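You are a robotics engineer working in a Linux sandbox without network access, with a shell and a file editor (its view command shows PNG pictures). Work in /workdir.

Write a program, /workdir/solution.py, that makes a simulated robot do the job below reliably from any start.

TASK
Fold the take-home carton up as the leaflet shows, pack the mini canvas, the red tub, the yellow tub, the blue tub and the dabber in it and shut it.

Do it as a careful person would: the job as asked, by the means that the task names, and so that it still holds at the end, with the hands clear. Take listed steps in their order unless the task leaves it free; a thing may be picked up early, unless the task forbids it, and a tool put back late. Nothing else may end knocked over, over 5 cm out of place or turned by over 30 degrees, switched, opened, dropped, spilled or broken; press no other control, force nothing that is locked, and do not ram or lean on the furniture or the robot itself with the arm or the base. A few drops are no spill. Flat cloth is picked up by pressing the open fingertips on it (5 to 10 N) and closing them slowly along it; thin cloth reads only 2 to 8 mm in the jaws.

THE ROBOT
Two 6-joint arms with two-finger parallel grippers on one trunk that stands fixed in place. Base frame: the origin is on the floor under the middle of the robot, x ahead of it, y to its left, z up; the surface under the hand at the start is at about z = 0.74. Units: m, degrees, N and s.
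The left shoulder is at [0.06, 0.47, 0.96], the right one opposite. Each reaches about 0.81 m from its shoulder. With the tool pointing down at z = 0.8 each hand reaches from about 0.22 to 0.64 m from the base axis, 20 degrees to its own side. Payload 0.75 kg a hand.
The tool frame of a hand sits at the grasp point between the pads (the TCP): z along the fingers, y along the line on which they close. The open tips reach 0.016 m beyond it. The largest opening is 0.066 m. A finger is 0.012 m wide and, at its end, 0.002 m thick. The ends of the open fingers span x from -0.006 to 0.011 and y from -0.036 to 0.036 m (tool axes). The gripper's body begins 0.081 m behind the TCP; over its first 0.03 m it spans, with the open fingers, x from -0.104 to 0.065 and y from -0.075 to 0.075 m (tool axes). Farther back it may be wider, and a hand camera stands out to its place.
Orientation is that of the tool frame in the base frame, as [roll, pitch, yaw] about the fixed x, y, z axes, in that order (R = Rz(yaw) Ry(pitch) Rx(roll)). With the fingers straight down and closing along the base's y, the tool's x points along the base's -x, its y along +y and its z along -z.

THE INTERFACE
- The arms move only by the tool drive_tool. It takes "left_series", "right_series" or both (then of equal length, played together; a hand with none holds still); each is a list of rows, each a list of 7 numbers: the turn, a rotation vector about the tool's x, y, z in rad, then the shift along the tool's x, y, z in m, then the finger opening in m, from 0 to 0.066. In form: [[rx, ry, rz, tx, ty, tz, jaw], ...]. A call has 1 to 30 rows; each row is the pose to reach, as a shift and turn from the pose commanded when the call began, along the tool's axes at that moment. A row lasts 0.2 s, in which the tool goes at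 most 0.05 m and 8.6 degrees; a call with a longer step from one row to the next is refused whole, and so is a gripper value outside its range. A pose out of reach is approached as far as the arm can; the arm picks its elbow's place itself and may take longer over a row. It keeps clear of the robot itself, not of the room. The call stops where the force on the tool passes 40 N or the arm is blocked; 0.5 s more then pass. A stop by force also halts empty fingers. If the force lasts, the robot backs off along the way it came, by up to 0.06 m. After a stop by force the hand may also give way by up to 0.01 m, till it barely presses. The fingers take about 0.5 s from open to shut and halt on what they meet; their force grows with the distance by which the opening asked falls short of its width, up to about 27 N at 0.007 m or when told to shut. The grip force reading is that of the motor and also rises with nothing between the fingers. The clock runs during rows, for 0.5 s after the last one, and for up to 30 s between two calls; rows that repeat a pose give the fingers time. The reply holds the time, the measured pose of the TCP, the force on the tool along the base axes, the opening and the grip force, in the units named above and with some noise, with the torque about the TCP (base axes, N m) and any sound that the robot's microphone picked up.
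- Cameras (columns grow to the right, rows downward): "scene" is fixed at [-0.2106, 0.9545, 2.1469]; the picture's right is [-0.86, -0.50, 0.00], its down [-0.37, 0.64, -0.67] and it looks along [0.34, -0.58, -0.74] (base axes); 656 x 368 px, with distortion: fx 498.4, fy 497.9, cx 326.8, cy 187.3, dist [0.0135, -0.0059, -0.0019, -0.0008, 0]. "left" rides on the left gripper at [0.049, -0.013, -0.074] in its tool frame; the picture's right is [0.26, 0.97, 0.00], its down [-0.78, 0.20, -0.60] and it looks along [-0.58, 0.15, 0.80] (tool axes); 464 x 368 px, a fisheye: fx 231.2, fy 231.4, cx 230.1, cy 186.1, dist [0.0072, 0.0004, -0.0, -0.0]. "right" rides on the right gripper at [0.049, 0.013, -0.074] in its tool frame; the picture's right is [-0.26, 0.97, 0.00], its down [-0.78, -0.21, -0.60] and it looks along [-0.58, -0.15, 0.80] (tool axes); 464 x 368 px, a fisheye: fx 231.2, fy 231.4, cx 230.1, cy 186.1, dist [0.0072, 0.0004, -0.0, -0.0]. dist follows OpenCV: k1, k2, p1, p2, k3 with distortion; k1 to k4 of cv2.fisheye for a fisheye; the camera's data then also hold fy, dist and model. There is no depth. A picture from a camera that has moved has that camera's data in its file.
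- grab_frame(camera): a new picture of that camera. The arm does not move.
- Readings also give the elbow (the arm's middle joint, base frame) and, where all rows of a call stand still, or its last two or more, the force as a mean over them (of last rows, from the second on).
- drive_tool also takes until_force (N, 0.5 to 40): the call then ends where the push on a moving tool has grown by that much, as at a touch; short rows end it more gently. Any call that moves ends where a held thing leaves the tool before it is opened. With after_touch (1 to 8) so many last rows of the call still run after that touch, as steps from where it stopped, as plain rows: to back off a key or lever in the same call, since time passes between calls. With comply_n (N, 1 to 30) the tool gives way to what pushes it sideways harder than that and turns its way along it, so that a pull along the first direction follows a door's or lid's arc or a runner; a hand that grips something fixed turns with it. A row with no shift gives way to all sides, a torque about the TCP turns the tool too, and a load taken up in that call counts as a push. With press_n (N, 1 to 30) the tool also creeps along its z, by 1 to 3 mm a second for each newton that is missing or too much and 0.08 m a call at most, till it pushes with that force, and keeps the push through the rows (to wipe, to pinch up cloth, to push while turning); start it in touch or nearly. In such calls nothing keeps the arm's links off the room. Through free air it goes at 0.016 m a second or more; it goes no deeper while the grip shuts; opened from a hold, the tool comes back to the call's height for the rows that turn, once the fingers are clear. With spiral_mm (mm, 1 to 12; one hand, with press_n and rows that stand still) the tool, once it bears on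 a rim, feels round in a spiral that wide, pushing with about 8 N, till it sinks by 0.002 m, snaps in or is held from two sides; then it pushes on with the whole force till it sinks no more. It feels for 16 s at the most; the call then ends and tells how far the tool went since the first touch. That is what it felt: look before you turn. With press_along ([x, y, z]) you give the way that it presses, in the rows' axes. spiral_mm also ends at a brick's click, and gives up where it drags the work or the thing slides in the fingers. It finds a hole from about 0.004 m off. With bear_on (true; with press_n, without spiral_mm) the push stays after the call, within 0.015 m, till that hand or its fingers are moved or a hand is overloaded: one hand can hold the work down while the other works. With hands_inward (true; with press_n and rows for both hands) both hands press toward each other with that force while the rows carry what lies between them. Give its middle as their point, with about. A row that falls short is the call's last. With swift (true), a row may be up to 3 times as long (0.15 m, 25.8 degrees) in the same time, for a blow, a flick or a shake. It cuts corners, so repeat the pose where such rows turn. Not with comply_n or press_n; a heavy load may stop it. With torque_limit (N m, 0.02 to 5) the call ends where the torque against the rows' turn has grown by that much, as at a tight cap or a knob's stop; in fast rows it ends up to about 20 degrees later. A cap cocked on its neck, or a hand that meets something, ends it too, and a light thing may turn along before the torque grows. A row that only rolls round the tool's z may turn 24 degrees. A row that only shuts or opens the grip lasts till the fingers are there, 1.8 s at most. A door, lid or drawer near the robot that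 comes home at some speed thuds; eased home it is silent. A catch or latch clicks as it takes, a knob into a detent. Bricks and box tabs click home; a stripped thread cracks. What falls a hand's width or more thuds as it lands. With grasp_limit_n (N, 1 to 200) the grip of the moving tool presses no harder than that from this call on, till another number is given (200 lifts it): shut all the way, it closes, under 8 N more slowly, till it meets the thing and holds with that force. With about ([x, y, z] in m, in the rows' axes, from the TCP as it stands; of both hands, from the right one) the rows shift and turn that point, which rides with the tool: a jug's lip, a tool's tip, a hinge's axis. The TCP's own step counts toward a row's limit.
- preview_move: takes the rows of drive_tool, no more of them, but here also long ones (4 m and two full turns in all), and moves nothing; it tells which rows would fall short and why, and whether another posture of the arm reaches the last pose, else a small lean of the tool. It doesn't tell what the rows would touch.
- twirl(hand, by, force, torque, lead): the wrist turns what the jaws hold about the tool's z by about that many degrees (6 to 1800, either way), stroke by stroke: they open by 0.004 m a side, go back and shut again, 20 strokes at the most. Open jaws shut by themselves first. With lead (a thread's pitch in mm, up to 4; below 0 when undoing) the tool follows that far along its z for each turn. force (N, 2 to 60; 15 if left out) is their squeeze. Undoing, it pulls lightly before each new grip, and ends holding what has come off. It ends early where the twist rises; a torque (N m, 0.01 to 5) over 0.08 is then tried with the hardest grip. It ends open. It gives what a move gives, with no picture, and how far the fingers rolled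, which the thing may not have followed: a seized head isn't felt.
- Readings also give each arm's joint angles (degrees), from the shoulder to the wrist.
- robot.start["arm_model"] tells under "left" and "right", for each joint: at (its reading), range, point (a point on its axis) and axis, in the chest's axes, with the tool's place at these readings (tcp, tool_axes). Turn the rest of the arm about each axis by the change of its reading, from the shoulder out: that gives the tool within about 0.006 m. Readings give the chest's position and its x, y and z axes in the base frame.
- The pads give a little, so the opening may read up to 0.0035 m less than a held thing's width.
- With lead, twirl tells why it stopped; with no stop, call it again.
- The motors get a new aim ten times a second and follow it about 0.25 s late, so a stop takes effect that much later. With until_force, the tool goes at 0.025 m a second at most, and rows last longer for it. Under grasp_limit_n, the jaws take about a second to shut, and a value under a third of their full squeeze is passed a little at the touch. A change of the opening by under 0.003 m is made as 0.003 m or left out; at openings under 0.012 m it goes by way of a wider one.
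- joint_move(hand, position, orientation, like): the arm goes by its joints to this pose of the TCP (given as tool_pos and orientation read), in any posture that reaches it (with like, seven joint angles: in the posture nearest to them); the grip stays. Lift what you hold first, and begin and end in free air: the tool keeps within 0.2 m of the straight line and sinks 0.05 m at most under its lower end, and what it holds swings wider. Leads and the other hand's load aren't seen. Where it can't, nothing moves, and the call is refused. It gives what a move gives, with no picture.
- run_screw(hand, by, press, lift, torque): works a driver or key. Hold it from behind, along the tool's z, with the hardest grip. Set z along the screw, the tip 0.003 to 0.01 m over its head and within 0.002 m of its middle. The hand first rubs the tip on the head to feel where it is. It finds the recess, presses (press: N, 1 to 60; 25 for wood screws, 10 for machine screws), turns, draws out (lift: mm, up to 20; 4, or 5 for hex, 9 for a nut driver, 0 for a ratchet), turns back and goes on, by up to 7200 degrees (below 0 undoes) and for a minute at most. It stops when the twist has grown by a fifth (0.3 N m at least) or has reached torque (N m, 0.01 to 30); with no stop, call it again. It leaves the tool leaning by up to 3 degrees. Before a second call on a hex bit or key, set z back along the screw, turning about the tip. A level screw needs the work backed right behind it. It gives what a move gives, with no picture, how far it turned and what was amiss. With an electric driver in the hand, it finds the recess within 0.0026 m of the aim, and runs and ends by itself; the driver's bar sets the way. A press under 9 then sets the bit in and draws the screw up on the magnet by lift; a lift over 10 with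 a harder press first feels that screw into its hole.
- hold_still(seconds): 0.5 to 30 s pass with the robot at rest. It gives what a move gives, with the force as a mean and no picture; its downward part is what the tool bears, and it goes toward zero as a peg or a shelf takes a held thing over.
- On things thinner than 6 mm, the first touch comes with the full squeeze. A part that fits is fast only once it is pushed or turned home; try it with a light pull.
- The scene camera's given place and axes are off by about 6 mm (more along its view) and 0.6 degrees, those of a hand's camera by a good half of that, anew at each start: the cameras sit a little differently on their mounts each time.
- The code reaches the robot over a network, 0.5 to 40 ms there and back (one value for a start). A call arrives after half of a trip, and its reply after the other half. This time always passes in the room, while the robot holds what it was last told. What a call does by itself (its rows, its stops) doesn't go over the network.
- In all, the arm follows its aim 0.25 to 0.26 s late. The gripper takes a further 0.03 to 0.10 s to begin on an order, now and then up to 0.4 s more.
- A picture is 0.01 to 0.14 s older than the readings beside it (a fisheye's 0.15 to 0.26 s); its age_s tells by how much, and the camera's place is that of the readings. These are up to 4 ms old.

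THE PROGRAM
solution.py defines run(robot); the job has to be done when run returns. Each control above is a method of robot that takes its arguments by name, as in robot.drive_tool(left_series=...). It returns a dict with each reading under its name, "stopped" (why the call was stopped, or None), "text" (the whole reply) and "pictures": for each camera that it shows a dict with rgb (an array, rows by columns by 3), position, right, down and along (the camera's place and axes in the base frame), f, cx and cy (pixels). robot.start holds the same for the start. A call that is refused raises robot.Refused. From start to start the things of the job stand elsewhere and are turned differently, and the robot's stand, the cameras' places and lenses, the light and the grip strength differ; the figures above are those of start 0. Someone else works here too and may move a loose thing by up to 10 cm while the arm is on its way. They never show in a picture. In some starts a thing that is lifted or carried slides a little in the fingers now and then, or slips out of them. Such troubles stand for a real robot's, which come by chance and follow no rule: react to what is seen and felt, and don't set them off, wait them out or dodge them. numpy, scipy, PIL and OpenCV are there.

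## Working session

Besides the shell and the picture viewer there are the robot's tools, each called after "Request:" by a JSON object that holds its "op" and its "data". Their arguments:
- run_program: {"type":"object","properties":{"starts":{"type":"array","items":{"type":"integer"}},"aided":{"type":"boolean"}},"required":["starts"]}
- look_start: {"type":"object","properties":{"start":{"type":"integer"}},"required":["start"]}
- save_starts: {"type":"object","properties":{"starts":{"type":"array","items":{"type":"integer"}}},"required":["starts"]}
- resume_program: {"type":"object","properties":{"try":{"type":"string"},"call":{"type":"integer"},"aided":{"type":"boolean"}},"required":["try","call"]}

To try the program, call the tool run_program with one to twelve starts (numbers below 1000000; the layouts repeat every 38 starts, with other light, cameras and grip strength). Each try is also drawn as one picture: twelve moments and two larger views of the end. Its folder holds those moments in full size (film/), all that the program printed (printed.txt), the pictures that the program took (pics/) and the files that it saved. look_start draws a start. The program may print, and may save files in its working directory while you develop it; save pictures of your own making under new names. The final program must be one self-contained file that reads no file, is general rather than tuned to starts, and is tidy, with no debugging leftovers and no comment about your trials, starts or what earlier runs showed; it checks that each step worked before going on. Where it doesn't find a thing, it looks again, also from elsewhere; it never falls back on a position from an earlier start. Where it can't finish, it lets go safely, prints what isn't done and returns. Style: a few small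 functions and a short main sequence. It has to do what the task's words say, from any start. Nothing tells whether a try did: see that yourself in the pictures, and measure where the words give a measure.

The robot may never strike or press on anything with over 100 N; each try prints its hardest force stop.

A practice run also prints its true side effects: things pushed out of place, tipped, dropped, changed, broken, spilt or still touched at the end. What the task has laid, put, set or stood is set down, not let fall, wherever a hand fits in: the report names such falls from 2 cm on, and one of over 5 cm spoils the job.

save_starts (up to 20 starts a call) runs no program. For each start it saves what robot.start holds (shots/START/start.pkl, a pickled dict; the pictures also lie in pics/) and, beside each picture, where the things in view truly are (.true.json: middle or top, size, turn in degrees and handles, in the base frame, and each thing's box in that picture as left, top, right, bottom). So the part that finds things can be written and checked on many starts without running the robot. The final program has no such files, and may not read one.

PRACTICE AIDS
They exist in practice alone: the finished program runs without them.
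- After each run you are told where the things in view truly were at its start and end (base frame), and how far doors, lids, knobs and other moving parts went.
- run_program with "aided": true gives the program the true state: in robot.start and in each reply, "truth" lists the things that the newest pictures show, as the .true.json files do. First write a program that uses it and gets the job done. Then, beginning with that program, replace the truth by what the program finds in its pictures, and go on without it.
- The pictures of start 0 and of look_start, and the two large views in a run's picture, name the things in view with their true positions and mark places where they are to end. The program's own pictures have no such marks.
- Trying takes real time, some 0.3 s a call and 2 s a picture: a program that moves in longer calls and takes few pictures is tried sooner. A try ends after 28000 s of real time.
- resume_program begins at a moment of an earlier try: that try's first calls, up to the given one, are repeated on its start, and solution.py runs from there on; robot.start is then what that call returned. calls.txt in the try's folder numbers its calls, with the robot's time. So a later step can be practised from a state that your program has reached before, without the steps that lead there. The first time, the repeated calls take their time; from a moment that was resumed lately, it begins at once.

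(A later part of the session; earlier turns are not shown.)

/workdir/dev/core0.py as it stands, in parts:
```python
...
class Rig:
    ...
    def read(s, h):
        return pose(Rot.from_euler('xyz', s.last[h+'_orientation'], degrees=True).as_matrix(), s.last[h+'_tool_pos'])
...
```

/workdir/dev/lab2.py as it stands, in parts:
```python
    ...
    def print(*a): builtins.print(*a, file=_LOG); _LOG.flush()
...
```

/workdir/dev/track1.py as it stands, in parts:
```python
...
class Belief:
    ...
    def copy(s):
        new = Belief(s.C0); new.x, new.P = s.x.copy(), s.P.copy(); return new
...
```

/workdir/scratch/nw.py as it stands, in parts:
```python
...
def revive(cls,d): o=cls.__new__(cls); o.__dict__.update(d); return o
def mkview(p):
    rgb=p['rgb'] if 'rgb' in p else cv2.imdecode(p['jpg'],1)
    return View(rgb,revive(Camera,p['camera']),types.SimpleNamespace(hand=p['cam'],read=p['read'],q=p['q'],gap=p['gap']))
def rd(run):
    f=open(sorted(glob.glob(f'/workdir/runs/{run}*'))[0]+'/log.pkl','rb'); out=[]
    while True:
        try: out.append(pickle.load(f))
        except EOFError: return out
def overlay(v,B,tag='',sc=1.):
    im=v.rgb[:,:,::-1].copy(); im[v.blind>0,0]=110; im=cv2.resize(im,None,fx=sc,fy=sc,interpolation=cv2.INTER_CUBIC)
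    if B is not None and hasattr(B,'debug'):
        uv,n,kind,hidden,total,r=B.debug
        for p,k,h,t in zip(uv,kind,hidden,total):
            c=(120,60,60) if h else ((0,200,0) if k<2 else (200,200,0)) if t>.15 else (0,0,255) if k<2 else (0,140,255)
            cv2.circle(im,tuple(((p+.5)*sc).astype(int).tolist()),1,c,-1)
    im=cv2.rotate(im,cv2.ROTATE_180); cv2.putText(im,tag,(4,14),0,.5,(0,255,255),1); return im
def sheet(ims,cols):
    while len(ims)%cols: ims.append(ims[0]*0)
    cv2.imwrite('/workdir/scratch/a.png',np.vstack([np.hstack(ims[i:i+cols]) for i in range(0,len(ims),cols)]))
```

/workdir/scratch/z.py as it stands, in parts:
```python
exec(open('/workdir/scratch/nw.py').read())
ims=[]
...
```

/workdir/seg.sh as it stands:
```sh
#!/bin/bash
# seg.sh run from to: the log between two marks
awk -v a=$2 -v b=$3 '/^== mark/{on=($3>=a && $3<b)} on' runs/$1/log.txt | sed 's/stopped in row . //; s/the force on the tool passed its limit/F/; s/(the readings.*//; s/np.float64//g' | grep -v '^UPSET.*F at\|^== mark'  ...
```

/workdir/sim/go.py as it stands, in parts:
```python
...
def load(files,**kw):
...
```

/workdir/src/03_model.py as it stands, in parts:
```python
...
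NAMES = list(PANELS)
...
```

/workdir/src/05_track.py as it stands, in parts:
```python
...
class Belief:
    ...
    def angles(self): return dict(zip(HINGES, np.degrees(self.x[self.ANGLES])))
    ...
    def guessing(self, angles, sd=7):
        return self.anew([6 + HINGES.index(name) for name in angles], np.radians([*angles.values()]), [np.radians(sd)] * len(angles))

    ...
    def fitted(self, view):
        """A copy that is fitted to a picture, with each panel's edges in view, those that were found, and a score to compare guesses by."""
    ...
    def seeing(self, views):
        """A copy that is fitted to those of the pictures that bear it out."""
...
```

```bash
cd /workdir && cat src/05_track.py src/06_find.py
```

```text
# ---------------------------------------------------------------- Keeping track of the carton

class Belief:
    """A Kalman filter over the carton's pose, its crease angles and the errors of both arms."""
    ANGLES, ARM = slice(6, 20), {'left': slice(20, 29), 'right': slice(29, 38)}

    def __init__(self):
        self.start, self.x = on_table(0, 0, 0), np.zeros(38)
        self.P = np.diag(np.square([0.003] * 20 + [*np.radians([0.5, 0.6, 0.8, 2, 2, 2]), 0.002, 0.002, 0.002] * 2))
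        self.views, self.score, self.edges, self.found = None, 0., np.zeros(len(NAMES)), np.zeros(len(NAMES))

    @property
    def share(self): return self.found.sum() / (self.edges.sum() + 5)
    def carton(self): return turned(self.start, self.x[:3], self.x[3:6])
    def angles(self): return dict(zip(HINGES, np.degrees(self.x[self.ANGLES])))
    def frames(self): return self.carton() @ np.array([*fold(self.angles()).values()])
    def loosen(self, part, sd): self.P[part, part] += np.diag(np.square(sd))

    def points(self):
        frames = self.frames()[EDGE_PANEL]
        return np.einsum('nij,nj->ni', frames[:, :3, :3], EDGE_POINT) + frames[:, :3, 3]

    def anew(self, parts=(), values=(), sds=()):
        """A copy with some parts of the state set afresh."""
        new = Belief()
        new.start, new.x, new.P = self.start, self.x.copy(), self.P.copy()
        for i, value, sd in zip(parts, values, sds):
            new.P[i, :] = new.P[:, i] = 0
            new.x[i], new.P[i, i] = value, sd ** 2
        return new

    def guessing(self, angles, sd=7):
        return self.anew([6 + HINGES.index(name) for name in angles], np.radians([*angles.values()]), [np.radians(sd)] * len(angles))

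    def jostled(self, shift):
        """A copy in which the carton may have been pushed by about this much."""
        new = self.anew()
        new.loosen(slice(2, 5), [5 * shift, shift, shift])
        return new

    def placed(self, T, shift=0.012, turn=3):
        """A copy in which the carton lies flat on the table within about this much of a pose."""
        new = self.anew(range(6), [0] * 6, [0.003, 0.003, np.radians(turn), shift, shift, 0.0003])
        new.start = on_table(*T[:2, 3], yaw_of(T))
        return new

    def true_tool(self, hand, T, q, sense=1):
        """Where a tool that is read at T really is; with sense -1, the reverse."""
        error = sense * jacobian(hand, q) @ self.x[self.ARM[hand]]
        return turned(T, error[:3], error[3:])

    def eye(self, view):
        return self.true_tool(view.hand, view.read, view.q) @ view.camera.mount

    def sight(self, view):
        """The edges in view: pixel, normal, kind (face, far side of a cut, fold, flat crease), whether they lie against the
        table, the derivative of their shift by the state, their panel and their weight."""
        frames, eye, project = self.frames(), self.eye(view), view.camera.project
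        R, top, crease = frames[EDGE_PANEL, :3, :3], EDGE_POINT[:, 2] > 0, EDGE_CREASE >= 0
        bend = np.where(crease, self.x[5 + EDGE_CREASE], 0)
        out, up = np.einsum('nij,nj->ni', R, EDGE_OUT), R[:, :, 2] * np.where(top, 1, -1)[:, None]
        p = self.points() - out * (top * np.tan(np.clip(bend, 0, 2.1) / 2) * CARD / 2)[:, None]
        uv, far = project(p, eye), norm(eye[:3, 3] - p)
        face, cut = (((eye[:3, 3] - p) * normal).sum(1) / far > 0.05 for normal in (up, out))
        k = np.flatnonzero((face | cut & ~crease) & (uv > 3).all(1) & (uv < np.subtract(view.rgb.shape[1::-1], 4)).all(1) & (p[:, 2] > TABLE_Z - 0.02))
        k = k[view.fingers[uv[k, 1].astype(int), uv[k, 0].astype(int)] == 0]
        hits = panel_hits(frames, eye[:3, 3], p[k])
        for own in (EDGE_PANEL, np.where(crease, EDGE_CREASE, EDGE_PANEL)):
            hits[own[k], np.arange(len(k))] = np.inf
        clear = hits.min(0) > 1 - 0.0005 / far[k]
        k, backed = k[clear], np.isfinite(hits.min(0)[clear])
        p, uv, face, cut, crease, bend, out, up = (a[k] for a in (p, uv, face, cut, crease, bend, out, up))
        by_shift = np.stack([(project(p + 1e-4 * e, eye) - uv) / 1e-4 for e in np.eye(3)], -1)
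        along = np.einsum('nij,nj->ni', by_shift, np.cross(up, out))
        normal = along[:, ::-1] * [1, -1] / norm(along)[:, None]
        normal *= np.sign(np.einsum('ni,nij,nj->n', normal, by_shift, np.where(face[:, None], out, up)))[:, None]
        g = np.einsum('ni,nij->nj', normal, by_shift)
        J = np.zeros((len(k), 38))
        J[:, :6] = np.c_[np.cross(p - frames[0, :3, 3], g), g]
        for j, name in enumerate(HINGES):
            J[:, 6 + j] = MOVED_BY[EDGE_PANEL[k], j] * (np.cross(p - apply(frames[j + 1], PANELS[name][1]), g) @ frames[j + 1, :3, :3] @ PANELS[name][2])
        J[:, self.ARM[view.hand]] = -np.c_[np.cross(p - view.read[:3, 3], g), g] @ jacobian(view.hand, view.q)
        kind = np.where(crease, np.where(abs(bend) < 0.45, 3, 2), np.where(face, np.where(cut | ~backed, 0, 2), 1))
        too_thin = (kind == 1) & (abs((g * up).sum(1)) * CARD < 2.5)
        weight = np.clip(norm(along) / 800, 0, 1) * ~too_thin * np.array([1, 0.5, 0.5, 0.25])[kind]
        return [a[weight > 0] for a in (uv, normal, kind, ~backed & (kind != 3) & (~cut | crease), J, EDGE_PANEL[k], weight)]

    def fitted(self, view):
        """A copy that is fitted to a picture, with each panel's edges in view, those that were found, and a score to compare guesses by."""
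        new, info = self.anew(), np.linalg.inv(self.P)
        for doubt in (1, 0.6, 0.35, 0.2, 0.12, 0.07, 0.04, 0, 0):
            uv, normal, kind, outline, J, panel, weight = new.sight(view)
            if len(uv) < 15:
                return self.anew()
            sd = np.clip(doubt * np.sqrt(((J @ self.P) * J).sum(1)), 0, 20) + 0.8
            d, strength, hidden = view.edge_profiles(uv, normal, kind, outline, int(min(40, 2.5 * np.percentile(sd, 90))))
            before, after = np.roll(strength, 1, 1), np.roll(strength, -1, 1)
            likely = ((strength >= before) & (strength > after) & (abs(d) < d[-1])) * np.clip((strength - 0.012) / 0.08, 0, 1) * (1 + strength)
            at = d + (d[1] - d[0]) * np.clip((after - before) / (2 * (2 * strength - before - after) + 1e-6), -0.5, 0.5)
            weight, change = weight * ~hidden, np.zeros(38)
            for _ in range(4):
                pull = likely * np.exp(-0.5 * ((at - (J @ change)[:, None]) / sd[:, None]) ** 2)
                total = pull.sum(1)
                trust = weight / (total + 0.15) / (2 * sd) ** 2
                A = J.T @ (J * (trust * total)[:, None]) + info
                change = np.linalg.solve(A, J.T @ (trust * (pull * at).sum(1)) - info @ (new.x - self.x))
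            new.x += change
        P, moved = np.linalg.inv(A), new.x - self.x
        new.edges, new.found = (np.bincount(panel, part, len(NAMES)) for part in (weight, weight * (total > 0.15)))
        new.P, new.score = (P + P.T) / 2, (1.7 * new.found - 0.7 * new.edges).sum() - 0.5 * moved @ info @ moved
        new.debug = uv, normal, kind, hidden, total, (pull * at).sum(1) / (total + 1e-9) #dev
        return new

    def seeing(self, views):
        """A copy that is fitted to those of the pictures that bear it out."""
        new, fits = self.anew(), []
        for view in views:
            fits.append(new.fitted(view))
            new = fits[-1] if fits[-1].share > 0.45 else new
        new.views = views
        new.score, new.edges, new.found = (sum(parts) for parts in zip(*((fit.score, fit.edges, fit.found) for fit in fits)))
        new.fits = " ".join(f"{fit.share:.2f}x{fit.edges.sum():.0f}" for fit in fits) #dev
        return new

    def mended(self, views, fixed):
        """This fitted belief, or a clearly better one with other angles for the panels that fit worst."""
        best, lack = self, (self.edges - 1.3 * self.found) * [name in HINGES and name not in fixed for name in NAMES]
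        for i in [i for i in lack.argsort()[:-3:-1] if lack[i] > 3]:
            angles = best.angles()[NAMES[i]] + np.array([0, -14, 14, -30, 30, -48])
            same, *others = (best.guessing({NAMES[i]: angle}, 6).seeing(views) for angle in angles[(angles > -25) & (angles < 115) | (angles == angles[0])])
            rivals = [rival for rival in others if rival.found[i] > max(same.found[i] + 4, 0.75 * rival.edges[i]) and rival.score > same.score + 6]
            best = max(rivals, key=lambda belief: belief.score, default=same if same.found[i] > best.found[i] + 4 else best)
        return best


# ---------------------------------------------------------------- Finding things by their colours

# By how much redder (a), yellower (b) and brighter (v) than the table they are, in logarithms.
COLOURS = dict(table=lambda a, b, v: (abs(a) < .035) & (abs(b) < .08) & (v < .3),
               card=lambda a, b, v: ((a > .04) | (v > .3)) & (a < .18) & (abs(b) < .16),
               board=lambda a, b, v: (a > .2) & (a < .55) & (b > .08) & (b < .65),
               wood=lambda a, b, v: (a > .2) & (a < .55) & (b > .15) & (b < .65) & (v > -.36),
               dark=lambda a, b, v: (a < .2) & (abs(b) < .25) & (v < -.45),
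               red=lambda a, b, v: a > .62,
               yellow=lambda a, b, v: (a > 0) & (a < .5) & (b > .7),
               blue=lambda a, b, v: (a < .12) & (b < -.33),
               sky=lambda a, b, v: (a < .06) & (b < -.09) & (b > -.42) & (v > -.2),
               grass=lambda a, b, v: (a < .17) & (b > .35))


def prism(outline, low, high): return np.array([(x, y, z) for x, y in outline for z in (low, high)]) / 1000
def block(x0, x1, y0, y1, low, high): return prism(itertools.product((x0, x1), (y0, y1)), low, high)
def carton_shape(angles): return [('card', apply(F, prism(PANELS[name][3] * 1000, 0, CARD * 1000))) for name, F in fold(angles).items()]


TUB = prism([(18 * cosd(a), 18 * sind(a)) for a in range(0, 360, 30)], 0, 20)
BOARD = block(-120, 120, -45, 45, 0, 6)
BOARD_HULL = hull(BOARD[::2, :2])
SHAPES = {'mini canvas': [('sky', block(-35, 35, 4, 25, 16, 16)), ('grass', block(-35, 35, -25, 2, 16, 16))],
          'red tub': [('red', TUB)], 'yellow tub': [('yellow', TUB)], 'blue tub': [('blue', TUB)],
          'dabber': [('wood', block(-45, 24, -7.5, 7.5, 8.5, 8.5)), ('dark', block(26, 45, -8, 8, 8.5, 8.5))]}


def table_tint(views):
    """The table's colour in one camera: the greener of the plain greys ahead."""
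    ahead, found = np.array([*itertools.product(np.arange(0.36, 0.75, 0.006), np.arange(-0.6, 0.6, 0.006), [TABLE_Z])]), []
    for view in views:
        uv = view.camera.project(ahead, view.eye)
        u, v = uv[norm(uv - view.camera.centre) < 175].astype(int).T
        colour = cv2.blur(view.log, (3, 3))[v, u]
        colour = colour[(colour.min(1) > 4.2) & (np.ptp(colour, axis=1) < 0.4)]
        green = colour[:, 1] - colour[:, 0]
        found.append(colour[green.argsort()[int(0.6 * len(green)):]])
    colour = np.vstack(found)
    return np.median(colour - colour.mean(1, keepdims=True), 0)


def evidence(view, colour):
    """For each pixel 1 where it has this colour, -1 where it has another and 0 where that can't be told."""
    c = cv2.GaussianBlur(view.log, (0, 0), 0.8) - view.camera.tint
    a, b, v = c[..., 0] - c[..., 1], c[..., 1] - c[..., 2], c.mean(2)
    table = COLOURS['table'](a, b, 0) & (view.blind == 0) & (view.rgb.max(2) < 240)
    v = v - np.median(v[table] if table.sum() > 2000 else v[view.blind == 0] - 0.3)
    unknown = (view.fingers > 0) | COLOURS['dark'](a, b, v + 0.25) & (colour != 'dark')
    return np.where(unknown, 0, 2. * COLOURS[colour](a, b, v) - 1).astype(np.float32)


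def plan_view(view, colour, centre, cells, size):
    """The evidence for a colour as it falls on the level plane through centre; rows run along x."""
    k = np.arange(-cells, cells + 1) * size
    uv = view.camera.project(centre + np.stack(np.broadcast_arrays(k[:, None], k, 0.), -1), view.eye).astype(np.float32)
    return cv2.remap(evidence(view, colour), uv[..., 0], uv[..., 1], cv2.INTER_LINEAR)


def find(views, shape, near, reach, yaws, size):
    """Where on the level of near a shape's coloured parts match these views best: a score of up to 1, and the pose."""
    points, colours = np.vstack([part for _, part in shape]), {colour for colour, _ in shape}
    centre, cells = near + Z * np.median(points[:, 2]), int(reach / size)
    half = int((norm(points[:, :2]).max() + 0.6 * np.ptp(points[:, 2])) / size) + 8
    plans, best = [{colour: plan_view(view, colour, centre, cells + half, size) for colour in colours} for view in views], (-np.inf, None)
    for yaw in yaws:
        sums = dict.fromkeys(colours, 0)
        for view, plan in zip(views, plans):
            eye, masks = view.eye[:3, 3], {colour: np.zeros((2 * half + 1,) * 2, np.float32) for colour in colours}
            for colour, part in shape:
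                rays = part @ rot(Z, yaw).T + near - eye
                cast = (eye - centre + rays * (centre[2] - eye[2]) / np.minimum(rays[:, 2:], -0.02)) / size + half
                cv2.fillConvexPoly(masks[colour], cv2.convexHull((cast[:, 1::-1] * 16).astype(np.int32)), 1, shift=4)
            whole = np.max([*masks.values()], 0)
            around = cv2.dilate(whole, np.ones((11, 11))) - whole
            for colour, mask in masks.items():
                sums[colour] += np.array([cv2.matchTemplate(seen, area / (area.sum() + 1e-3), cv2.TM_CCORR)
                                          for area in (mask, around) for seen in (np.maximum(plan[colour], 0), abs(plan[colour]))])
        each = [hit / (seen + 0.15) - (spilt + 0.05) / (seen_around + 0.1) for hit, seen, spilt, seen_around in sums.values()]
        score = (np.mean(each, 0) + np.min(each, 0)) / 2
        if score.max() > best[0]:
            i, j = np.unravel_index(score.argmax(), score.shape)
            best = score.max(), pose(rot(Z, yaw), near + size * np.array([i - cells, j - cells, 0]))
    return best


def table_edge(views):
    """How far ahead the table begins."""
    rows = sum(plan_view(view, 'table', np.array([0.3, 0, TABLE_Z]), 125, 0.004) for view in views).sum(1)
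    return 0.3 + (np.convolve(rows, [1] * 6 + [-1] * 6, 'same')[90:150].argmax() - 35.5) * 0.004
```

```bash
cd /workdir && python3 - <<'E'
import cv2,numpy as np,glob
fs=['runs/041_start0/pics/%s.png'%n for n in '397_left 398_right 400_right 406_left 407_right 409_left 410_right 412_left 413_right'.split()]
ims=[]
for f in fs:
    im=cv2.imread(f)
    if im is None: print('no',f); continue
    cv2.putText(im,f.split('/')[-1],(5,20),0,.6,(0,0,255),2); ims.append(im)
while len(ims)%3: ims.append(np.zeros_like(ims[0]))
cv2.imwrite('scratch/a.png',np.vstack([np.hstack(ims[i:i+3]) for i in range(0,len(ims),3)]))
E
tail -25 runs/041_start1/calls.txt; cat runs/041_start1/printed.txt | tail
```

```text
no runs/041_start0/pics/397_left.png
no runs/041_start0/pics/398_right.png
no runs/041_start0/pics/400_right.png
no runs/041_start0/pics/406_left.png
no runs/041_start0/pics/407_right.png
no runs/041_start0/pics/410_right.png
no runs/041_start0/pics/412_left.png
no runs/041_start0/pics/413_right.png
250 285.7 s drive_tool
251 287.1 s drive_tool
252 287.9 s drive_tool
253 288.6 s drive_tool
254 290.0 s drive_tool
255 290.8 s drive_tool
256 292.1 s drive_tool
257 292.9 s drive_tool
258 294.2 s drive_tool
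259 295.0 s drive_tool
260 295.9 s drive_tool
261 297.3 s drive_tool
262 298.0 s drive_tool
263 299.6 s drive_tool
264 300.3 s drive_tool
265 301.7 s drive_tool
266 302.4 s drive_tool
267 303.2 s drive_tool
268 304.6 s drive_tool
269 305.3 s drive_tool
270 306.7 s drive_tool
271 307.4 s drive_tool
272 308.8 s drive_tool
273 309.6 s drive_tool
274 309.6 s grab_frame[ WARN:0@0.013] global loadsave.cpp:275 findDecoder imread_('runs/041_start0/pics/397_left.png'): can't open/read file: check file path/integrity
[ WARN:0@0.013] global loadsave.cpp:275 findDecoder imread_('runs/041_start0/pics/398_right.png'): can't open/read file: check file path/integrity
[ WARN:0@0.013] global loadsave.cpp:275 findDecoder imread_('runs/041_start0/pics/400_right.png'): can't open/read file: check file path/integrity
[ WARN:0@0.013] global loadsave.cpp:275 findDecoder imread_('runs/041_start0/pics/406_left.png'): can't open/read file: check file path/integrity
[ WARN:0@0.013] global loadsave.cpp:275 findDecoder imread_('runs/041_start0/pics/407_right.png'): can't open/read file: check file path/integrity
[ WARN:0@0.021] global loadsave.cpp:275 findDecoder imread_('runs/041_start0/pics/410_right.png'): can't open/read file: check file path/integrity
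[ WARN:0@0.021] global loadsave.cpp:275 findDecoder imread_('runs/041_start0/pics/412_left.png'): can't open/read file: check file path/integrity
[ WARN:0@0.021] global loadsave.cpp:275 findDecoder imread_('runs/041_start0/pics/413_right.png'): can't open/read file: check file path/integrity
```

View /workdir/scratch/a.png

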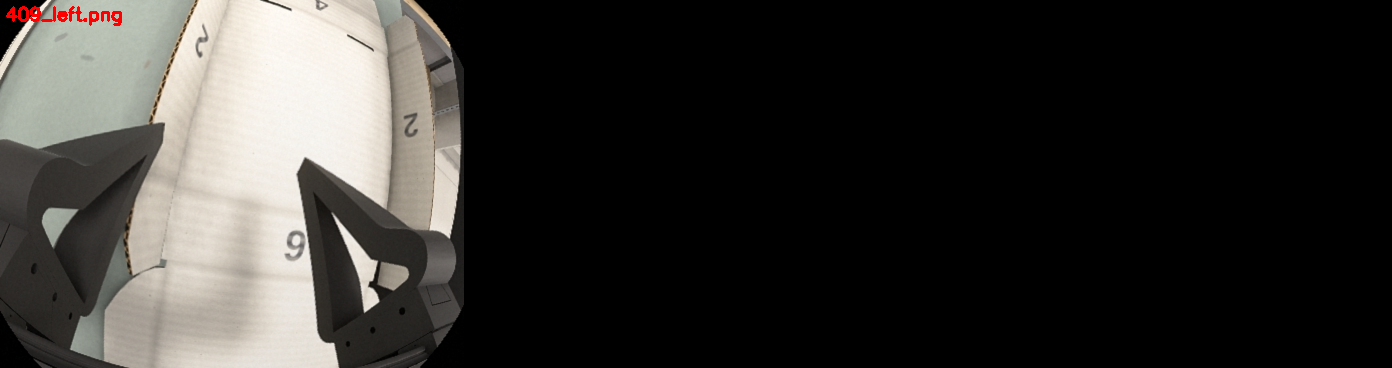

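```bash
cd /workdir && cat scratch/nw.py | head -30; python3 - <<'E'
exec(open('/workdir/scratch/nw.py').read())
ims=[]
for e in rd('041_start0'):
    if e['n'] in (387,398,400,407,410):
        for p in e['pics']:
            v=mkview(p); im=v.rgb.copy(); cv2.putText(im,f"{e['n']} {v.hand} {v.read[:3,3].round(2)}",(5,20),0,.5,(255,0,0),2); ims.append(im)
        print(e['n'],e['truth'].get('carton'))
sheet(ims,3)
E
```

```text
import sys,pickle,os,glob,types,time
os.environ['OMP_NUM_THREADS']=os.environ['OPENBLAS_NUM_THREADS']='1'
for f in sorted(glob.glob('/workdir/src/[01]*.py')): exec(compile(open(f).read(),f,'exec'))
cv2.setNumThreads(1); np.set_printoptions(suppress=True,linewidth=200)
def revive(cls,d): o=cls.__new__(cls); o.__dict__.update(d); return o
def mkview(p):
    rgb=p['rgb'] if 'rgb' in p else cv2.imdecode(p['jpg'],1)
    return View(rgb,revive(Camera,p['camera']),types.SimpleNamespace(hand=p['cam'],read=p['read'],q=p['q'],gap=p['gap']))
def rd(run):
    f=open(sorted(glob.glob(f'/workdir/runs/{run}*'))[0]+'/log.pkl','rb'); out=[]
    while True:
        try: out.append(pickle.load(f))
        except EOFError: return out
def overlay(v,B,tag='',sc=1.):
    im=v.rgb[:,:,::-1].copy(); im[v.blind>0,0]=110; im=cv2.resize(im,None,fx=sc,fy=sc,interpolation=cv2.INTER_CUBIC)
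    if B is not None and hasattr(B,'debug'):
        uv,n,kind,hidden,total,r=B.debug
        for p,k,h,t in zip(uv,kind,hidden,total):
            c=(120,60,60) if h else ((0,200,0) if k<2 else (200,200,0)) if t>.15 else (0,0,255) if k<2 else (0,140,255)
            cv2.circle(im,tuple(((p+.5)*sc).astype(int).tolist()),1,c,-1)
    im=cv2.rotate(im,cv2.ROTATE_180); cv2.putText(im,tag,(4,14),0,.5,(0,255,255),1); return im
def sheet(ims,cols):
    while len(ims)%cols: ims.append(ims[0]*0)
    cv2.imwrite('/workdir/scratch/a.png',np.vstack([np.hstack(ims[i:i+cols]) for i in range(0,len(ims),cols)]))
387 {'name': 'take-home carton', 'centre': [0.37, -0.153, 0.741], 'size': [0.183, 0.193, 0.003], 'yaw': 4.0, 'tilt': 0, 'foot_top_z': [0.74, 0.743]}
398 {'name': 'take-home carton', 'centre': [0.372, -0.156, 0.77], 'size': [0.183, 0.193, 0.003], 'yaw': 0.0, 'tilt': 16, 'foot_top_z': [0.744, 0.796]}
400 {'name': 'take-home carton', 'centre': [0.344, -0.095, 0.75], 'size': [0.183, 0.193, 0.003], 'yaw': -3.0, 'tilt': 6, 'foot_top_z': [0.739, 0.762]}
400 {'name': 'take-home carton', 'centre': [0.344, -0.095, 0.75], 'size': [0.183, 0.193, 0.003], 'yaw': -3.0, 'tilt': 6, 'foot_top_z': [0.739, 0.762]}
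407 {'name': 'take-home carton', 'centre': [0.261, -0.221, 0.876], 'size': [0.183, 0.193, 0.003], 'yaw': -175.0, 'tilt': 95, 'foot_top_z': [0.763, 0.988]}
410 {'name': 'take-home carton', 'centre': [0.332, -0.308, 0.757], 'size': [0.183, 0.193, 0.003], 'yaw': 73.0, 'tilt': 10, 'foot_top_z': [0.733, 0.781]}
```

View /workdir/scratch/a.png

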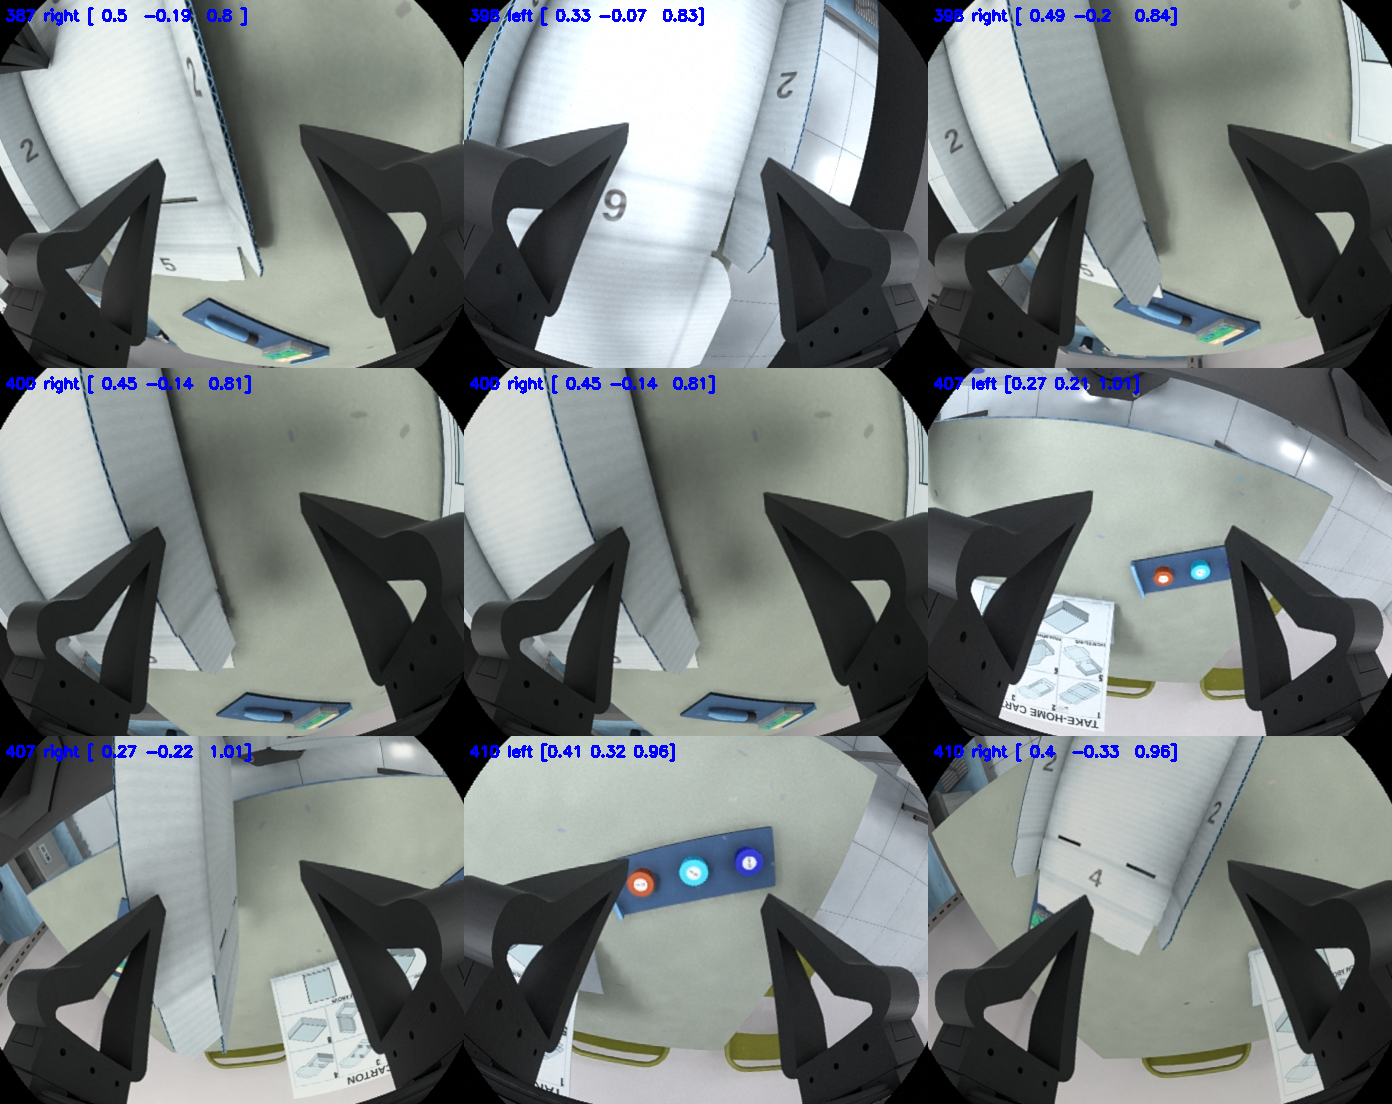

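```bash
cd /workdir && cat > scratch/tilt.py <<'E'
import pickle,glob,re
for d in sorted(glob.glob('/workdir/runs/0[1-9]*_start*')):
    try: f=open(d+'/log.pkl','rb')
    except: continue
    out=[]
    while True:
        try: e=pickle.load(f)
        except Exception: break
        if not isinstance(e,dict): break
        t=(e.get('truth') or {})
        t=t.get('carton') if isinstance(t,dict) else None
        if t and t['tilt']>=5: out.append((e['n'],e.get('doing'),t['tilt']))
    if out: print(d.split('/')[-1],out[:5])
E
python3 scratch/tilt.py; grep -n "stuck\|stick" -r notes* *.md 2>/dev/null | head; ls
```

```text
032_start1 [(34, None, 18)]
032_start10 [(51, None, 5), (53, None, 20), (55, None, 31)]
032_start11 [(44, None, 18), (46, None, 32)]
032_start15 [(51, None, 18)]
032_start18 [(33, None, 19)]
032_start8 [(34, None, 17), (303, None, 17), (305, None, 32)]
032_start9 [(35, None, 18), (37, None, 28)]
038_start11 [(418, 'carry', 89), (424, 'carry', 89)]
038_start13 [(147, 'lay', 15), (153, 'lay', 76), (156, 'lay', 32), (159, 'lay', 5), (162, 'lay', 5)]
038_start15 [(133, 'fold_ear', 15)]
038_start3 [(163, 'lay', 19)]
038_start9 [(328, 'fold_ear', 14), (334, 'fold_ear', 120), (337, 'fold_ear', 147), (340, 'fold_ear', 147), (343, 'fold_ear', 147)]
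041_start0 [(398, 'lay', 16), (400, 'carry', 6), (400, 'carry', 6), (407, 'carry', 95), (410, 'carry', 10)]
__pycache__
b.sh
dev
f.sh
g.sh
old
pics
r.sh
runs
scratch
seg.sh
shots
sim
solution.py
src
start0
```

```bash
cd /workdir && W=190 ./seg.sh 038_start13 128 150 | tail -14; echo; W=190 ./seg.sh 038_start3 145 165 | tail -14; echo; W=190 ./seg.sh 038_start15 114 135 | tail -10; echo;  W=190 ./seg.sh 038_start9 308 330 | tail -10; echo; W=190 ./seg.sh 038_start11 395 425 | tail -16
```

```text
 see 131 rl 0.85 0.85x117 0.85x240 
 see 136 r 0.51 0.51x131 mm+10
 #139 lay | r [111 -57 34] e[-2 -2 2] F[13 5 -3] gap 0.0/18 | hold 29 | sideR=78 | [0.406, -0.121, 0.741] -5.0 0
 #140 lay | r [78 -58 36] e[-1 -3 -1] F[11 5 -5] gap 0.0/18 | hold 28 | sideR=120 | [0.406, -0.121, 0.741] -5.0 0
 #141 lay | r [69 -55 26] e[13 -0 9] F[8 -0 14] gap 0.0/18 | hold 27 | sideR=139 fearR=-8 bearR=-8 | [0.406, -0.121, 0.741] -5.0 0
 #142 lay | r [66 -55 24] e[10 -0 7] F[14 4 11] gap 0.0/19 | hold 29 | sideR=144 fearR=-19 bearR=-19 | [0.406, -0.121, 0.741] -5.0 0
 see 147 lr 0.43 0.43x282 0.33x147 sideL-6 sideR-20 fearR+4 bearR+4
UPSET 147 the carton does not look as expected
 see 153 lr 0.18 0.31x23 0.15x172 back+82 sideL-4 sideR+42 fearR+4 bearR+8 mm+31 yaw-96
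   !! 154 heard: thud
 see 156 lr 0.08 0.08x82 0.07x154 mm+471 yaw-62
 see 159 lr 0.13 0.00x0 0.13x134 mm+423
 see 162 lr 0.09 0.00x0 0.09x113 mm+399 yaw-41
GAVEUP the carton can't be made out


 see 131 rl 0.81 0.83x133 0.81x327 
 see 133 r 0.09 0.09x164 lid-5 sideR+65 fearR-10 bearR-10 mm+59 yaw-4
 #136 fearR | r [89 -120  26] e[-3 3 0] F[11 3 -6] gap 43.7/0 | hold 19 | back=2 fearL=-12 bearL=-12 sideR=10 fearR=-0 bearR=0 | [0.37, -0.104, 0.758] 3.0 10
 #137 fearR | r [79 -73 28] e[-1 3 0] F[-10 -5  3] gap 39.4/0 | hold 18 | sideL=84 | [0.37, -0.104, 0.755] 3.0 8
 #138 fearR | r [82 -70 26] e[-0 -2 -1] F[-9 -4 2] gap 35.4/0 | hold 18 | sideR=8 | [0.37, -0.104, 0.754] 3.0 8
 #139 pinch | r [83 -65  9] e[-6 -7 -14] F[-9 -5 4] gap 17.8/0 | hold 17 | | [0.37, -0.104, 0.753] 3.0 7
 see 143 lr 0.38 0.34x228 0.42x168 sideR+50 fearR-6 bearR-7 mm+65 yaw-4
UPSET 143 the carton does not look as expected
 see 149 lr 0.92 0.93x149 0.92x337 
  -> 149 t=169 [ 0.369 -0.104] 4 sideR=61(nan) fearR=-1(-2)

 #323 pinch | r [92 -72 26] e[5 -14  4] F[-13 -15 21] gap 18.6/6 | hold 21 | fearR=4 | [0.394, -0.085, 0.742] -7.0 0
 #324 pinch | r [92 -72 26] e[5 -14  4] F[-12 -14 21] gap 18.6/6 | hold 20 | | [0.394, -0.085, 0.742] -7.0 0
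 see 328 lr 0.37 0.43x136 0.31x220 inner+5 fearR+90 mm+64 yaw+8
UPSET 328 the carton does not look as expected
   !! 332 heard: thud
 see 334 lr 0.20 0.14x177 0.25x173 mm+476 yaw-143
 see 337 lr 0.06 0.07x105 0.00x38 mm+699 yaw-187
 see 340 lr 0.09 0.00x94 0.13x200 mm+292 yaw-135
 see 343 lr 0.03 0.00x30 0.05x48 mm+285 yaw-159
GAVEUP the carton can't be made out

 here -14.3; (0,0,0) 6.0
MOVE carry [ 0.385 -0.17 ] 0
 stances sideL r along 20 lean -8 tilt 0 side 1 score 13.8;
 see 410 r 0.74 0.74x160 top+12 mm+7
 see 418 lr 0.22 0.02x41 0.26x179 top+10 inner-9 mm+132 yaw+65
UPSET 418 the carton does not look as expected
 see 424 lr 0.32 0.24x127 0.44x79 top+10 inner-9 mm+42 yaw+61
 see 427 lr 0.86 0.87x141 0.86x184 top+10 inner-9
  -> 427 t=582 [ 0.534 -0.028] 5 top=90(80) inner=90(99)
```

```bash
cd /workdir && python3 - <<'E'
exec(open('/workdir/scratch/nw.py').read())
ims=[]
for run,ns in (('038_start13',(147,153)),('038_start3',(163,)),('038_start15',(133,)),('038_start9',(328,334))):
  seen=set()
  for e in rd(run):
    if e['n'] in ns and e['n'] not in seen:
        seen.add(e['n'])
        for p in e['pics']:
            rgb=p['rgb'] if 'rgb' in p else cv2.imdecode(p['jpg'],1)
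            im=rgb[:,:,::-1].copy(); cv2.putText(im,f"{run} {e['n']} {p['cam']} {p['read'][:3,3].round(2)}",(5,20),0,.5,(0,0,255),2); ims.append(im)
sheet(ims,4)
E
```

```text
(no output)
```

View /workdir/scratch/a.png

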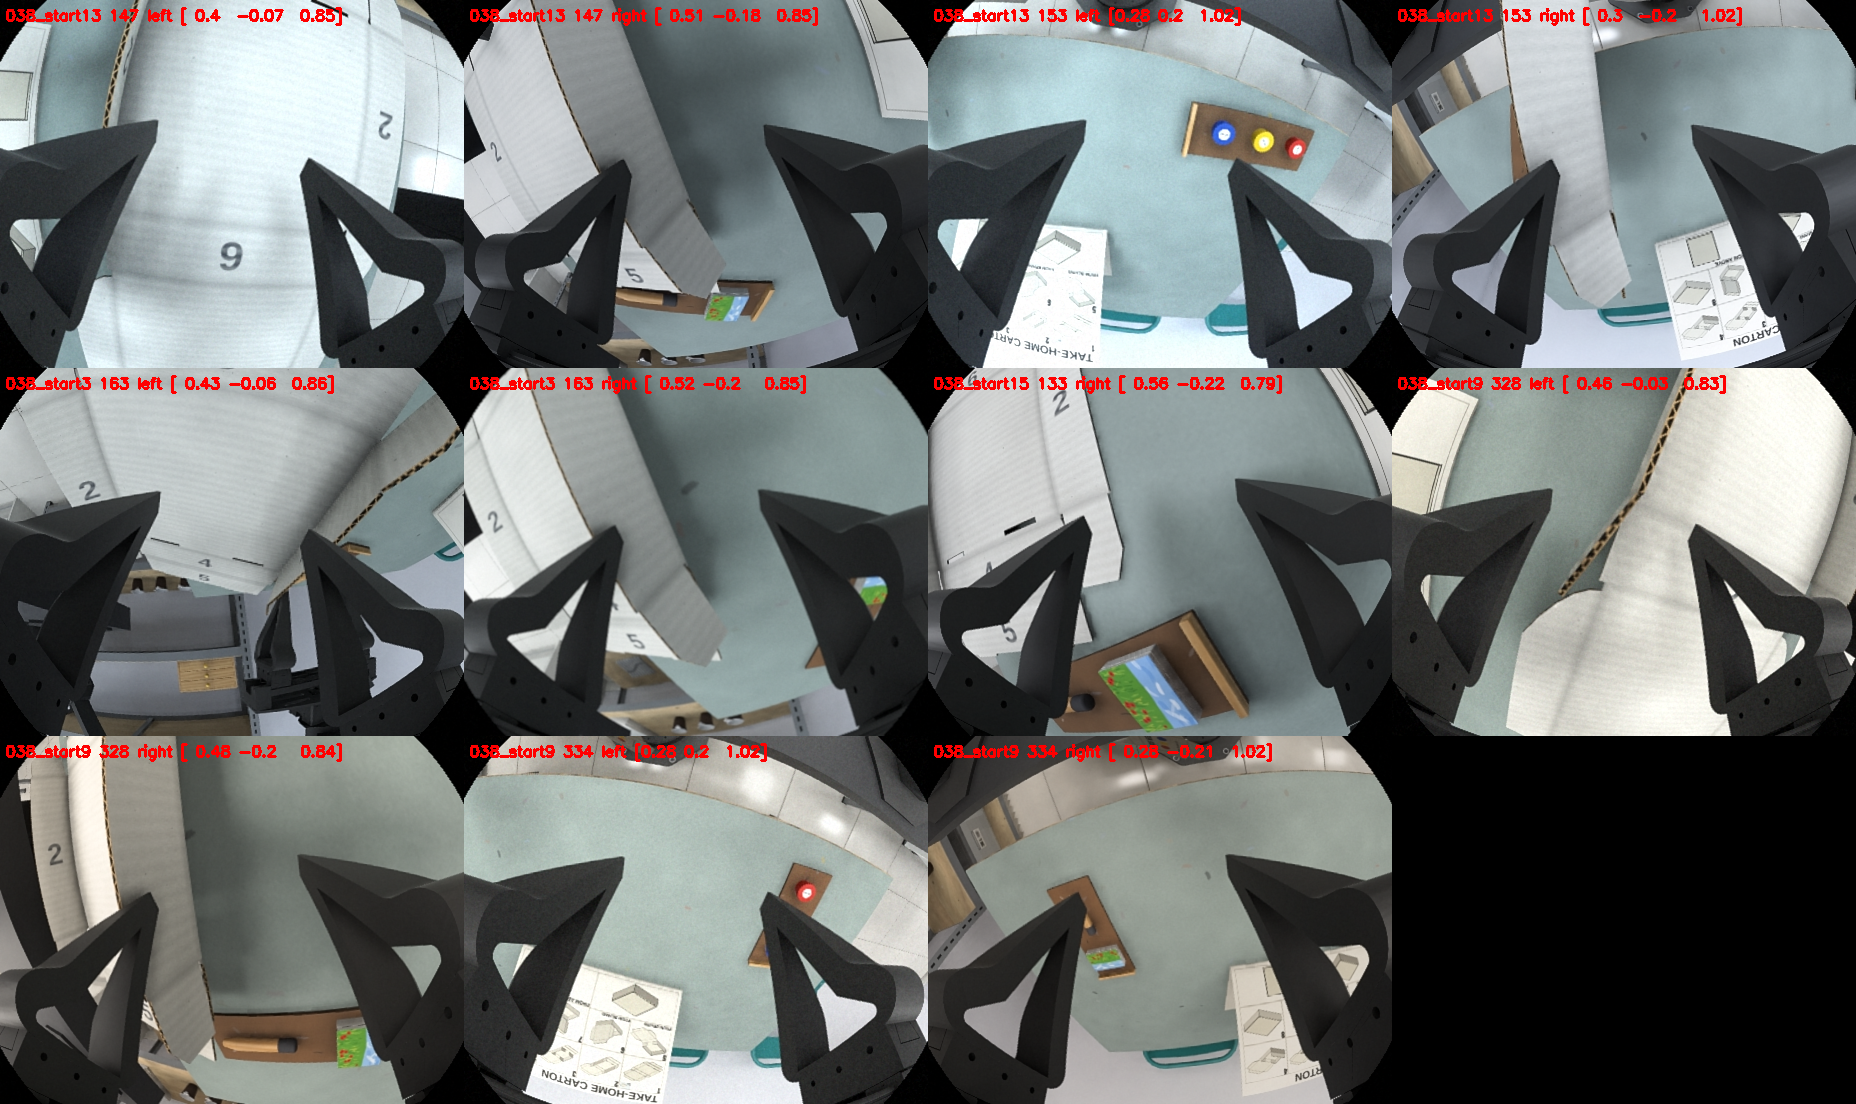

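```bash
cd /workdir && grep -h "board" runs/041_start*/log.txt | paste - - | cut -c1-150; grep -A2 "^ here" runs/041_start5/log.txt | grep -v "^--" | cut -c1-230 | head -24; W=200 ./seg.sh 041_start2 675 716
```

```text
 board 0.49 [0.492 0.326] 114 edge 0.266	 board 0.54 [ 0.472 -0.506] 132 edge 0.266
 board 0.58 [0.384 0.418] 30 edge 0.206	 board 0.52 [ 0.516 -0.398] 168 edge 0.206
 board 0.49 [0.568 0.37 ] 174 edge 0.262	 board 0.52 [ 0.54 -0.41] 24 edge 0.262
 board 0.56 [0.336 0.382] 96 edge 0.254	 board 0.55 [ 0.408 -0.418] 156 edge 0.254
 board 0.58 [0.372 0.378] 6 edge 0.214	 board 0.56 [ 0.396 -0.43 ] 12 edge 0.214
 board 0.52 [0.492 0.282] 0 edge 0.314	 board 0.52 [ 0.496 -0.47 ] 156 edge 0.314
 board 0.53 [0.48 0.43] 54 edge 0.258	 board 0.53 [ 0.56 -0.39] 162 edge 0.258
 board 0.53 [0.516 0.35 ] 12 edge 0.358	 board 0.55 [ 0.656 -0.446] 66 edge 0.358
 board 0.54 [0.38  0.386] 84 edge 0.306	 board 0.53 [ 0.42  -0.442] 90 edge 0.306
 board 0.50 [0.508 0.478] 36 edge 0.262	 board 0.62 [ 0.468 -0.35 ] 150 edge 0.262
 board 0.56 [0.424 0.41 ] 162 edge 0.258	 board 0.52 [ 0.54  -0.358] 6 edge 0.258
 board 0.56 [0.44  0.442] 0 edge 0.262	 board 0.57 [ 0.484 -0.39 ] 0 edge 0.262
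 here -40.0; (2,0,0) -16.9 (3,0,0) -39.0 (1,1,-2) 7.1
MOVE slide [ 0.416 -0.09 ] -15
 stances front r along 95 lean 0 tilt -12 side -1 score 12.7; back l along -104 lean 0 tilt 0 side 1 score 14.4;
 here -26.1; (1,1,-2) 7.2
MOVE slide [ 0.416 -0.09 ] -15
 stances front r along 95 lean 15 tilt 0 side -1 score 13.6; back l along -104 lean 15 tilt 0 side 1 score 13.6;
 here -0.8; (3,0,-1) -7.6 (-2,1,-3) -5.5
ACT sideL start_flap -0.8
 stances sideL r along -15 lean -8 tilt -7 side 1 score 5.1; sideL l along 0 lean 42 tilt -30 side 1 score -0.8;
 here 0.1; (1,1,-2) 2.1 (3,0,-1) -5.3 (-2,1,-3) -5.2
ACT sideL scoop 0.1
 stances sideL r along -15 lean -8 tilt -7 side 1 score 6.9; sideL l along 0 lean 42 tilt -30 side 1 score 0.1;
 here -28.8; (1,-1,-2) -1.2 (-1,-1,-3) -10.6 (-2,-1,-3) 1.7 (-2,-2,3) 2.8
MOVE carry [ 0.356 -0.11 ] 36
 stances sideL r along 20 lean -18 tilt 0 side 1 score 10.7;
 here -26.2; (-1,0,2) -16.4 (-1,-1,2) -16.4 (-2,0,2) -26.4 (-1,0,3) -16.5 (0,-1,2) -6.4 (0,-1,3) 2.1 (0,0,3) 2.1 (-1,-1,3) -12.8 (1,-1,3) 4.6
MOVE carry [ 0.416 -0.09 ] 36
 stances sideL r along 20 lean -30 tilt 0 side 1 score 11.6;
 here -3.7; (-1,0,2) -16.4 (-1,-1,2) -16.4 (-2,0,2) -16.4 (-1,0,3) -16.5 (0,-1,2) -10.8 (0,-1,3) -14.7 (0,0,3) -14.7 (-1,-1,3) -16.5 (1,-1,3) -4.7 (1,0,3) -4.6
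ACT bearL fold_ear -3.7
 stances sideL l along 93 lean 8 tilt 0 side 1 score -3.7; sideL r along -33 lean -30 tilt 0 side -1 score 7.6;
 here -6.3; (-1,0,2) -16.4 (-1,-1,2) -16.4 (-2,0,2) -16.4 (-2,-1,2) -16.4 (-2,0,3) -16.5 (-1,0,3) -16.5 (-2,-1,3) -16.5 (-2,1,3) -16.4 (-1,-1,3) -16.5 (-1,1,3) -16.4
ACT bearL fold_ear -6.3
 stances sideL l along 93 lean 8 tilt 0 side 1 score -6.3; sideL r along -56 lean -15 tilt 0 side -1 score 6.3;
ACT wingR start_flap 5.8
 stances wingR l along 250 lean -8 tilt -7 side -1 score 6.7; wingR r along 235 lean 15 tilt 30 side -1 score 5.8;
 see 678 lr 0.92 0.89x111 0.92x226 mm+8
 see 682 l 0.88 0.88x80 wingL-40 mm+8
WRONG 682 {'wingL': -40}
 see 685 l 0.87 0.87x64 mm+8
 #689 edge | l [95 245  6] e[-2 -0 1] F[17 -4 5] gap 63.8/6 | hold 31 | wingL=142 | [0.373, -0.151, 0.742] 0.0 0
 #690 up | l [46 232 21] e[-38 -14 -12] F[11 -8 -4] gap 62.0/0 | hold 29 | | [0.373, -0.152, 0.742] 0.0 0
 see 695 lr 0.83 0.86x126 0.83x234 wingL+39
WRONG 695 {'wingL': 39}
  -> 695 t=900 [ 0.367 -0.157] 0
ACT wingR start_flap 6.5
 stances wingR l along 250 lean -16 tilt -7 side -1 score 6.8; wingR r along 235 lean 15 tilt 30 side -1 score 6.5;
 see 698 lr 0.93 0.91x120 0.93x235 mm+9
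 see 703 l 0.86 0.86x95 wingL-36 mm+8
WRONG 703 {'wingL': -36}
 see 706 l 0.87 0.87x64 mm+8
 #710 edge | l [95 244  7] e[-1 -1 1] F[14 -1 5] gap 64.0/6 | hold 27 | wingL=140 | [0.353, -0.157, 0.742] -1.0 0
 #711 up | l [40 232 19] e[-45 -15 -15] F[9 -8 -5] gap 62.0/0 | hold 28 | | [0.354, -0.157, 0.742] -1.0 0
 see 716 lr 0.83 0.83x145 0.83x254 wingL+38
WRONG 716 {'wingL': 38}
  -> 716 t=922 [ 0.346 -0.162] -1
```

```bash
cd /workdir && cat > scratch/mend2.py <<'E'
exec(open('/workdir/scratch/nw.py').read())
ims=[]
for run,n,name,val in (('041_start10',214,'sideL',36),('041_start2',217,'sideL',30),('041_start8',324,'sideL',121)):
  for e in rd(run):
    if e['n']==n:
        vs=[mkview(p) for p in e['pics']]
        best=max((revive(Belief,b).seeing(vs) for b in e['beliefs']),key=lambda b:b.score)
        i=NAMES.index(name)
        for B in (best,best.guessing({name:best.angles()[name]},6).seeing(vs),best.guessing({name:val},6).seeing(vs)):
            print(run,round(B.angles()[name]),B.edges[i].round(1),B.found[i].round(1),round(B.score,1))
        for v in vs:
            ims.append(overlay(v,best.fitted(v),f'{run} {v.hand} same')); ims.append(overlay(v,B.fitted(v),f'{run} {v.hand} rival'))
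sheet(ims,4)
E
python3 scratch/mend2.py
```

```text
041_start10 78 50.6 25.6 322.2
041_start10 79 50.6 26.6 328.5
041_start10 36 49.4 46.6 336.4
041_start2 79 59.4 22.6 311.0
041_start2 79 59.4 22.6 315.4
041_start2 30 61.1 54.7 342.8
041_start8 78 31.8 17.0 251.7
041_start8 78 31.8 17.0 250.7
041_start8 122 27.0 25.5 269.7
```

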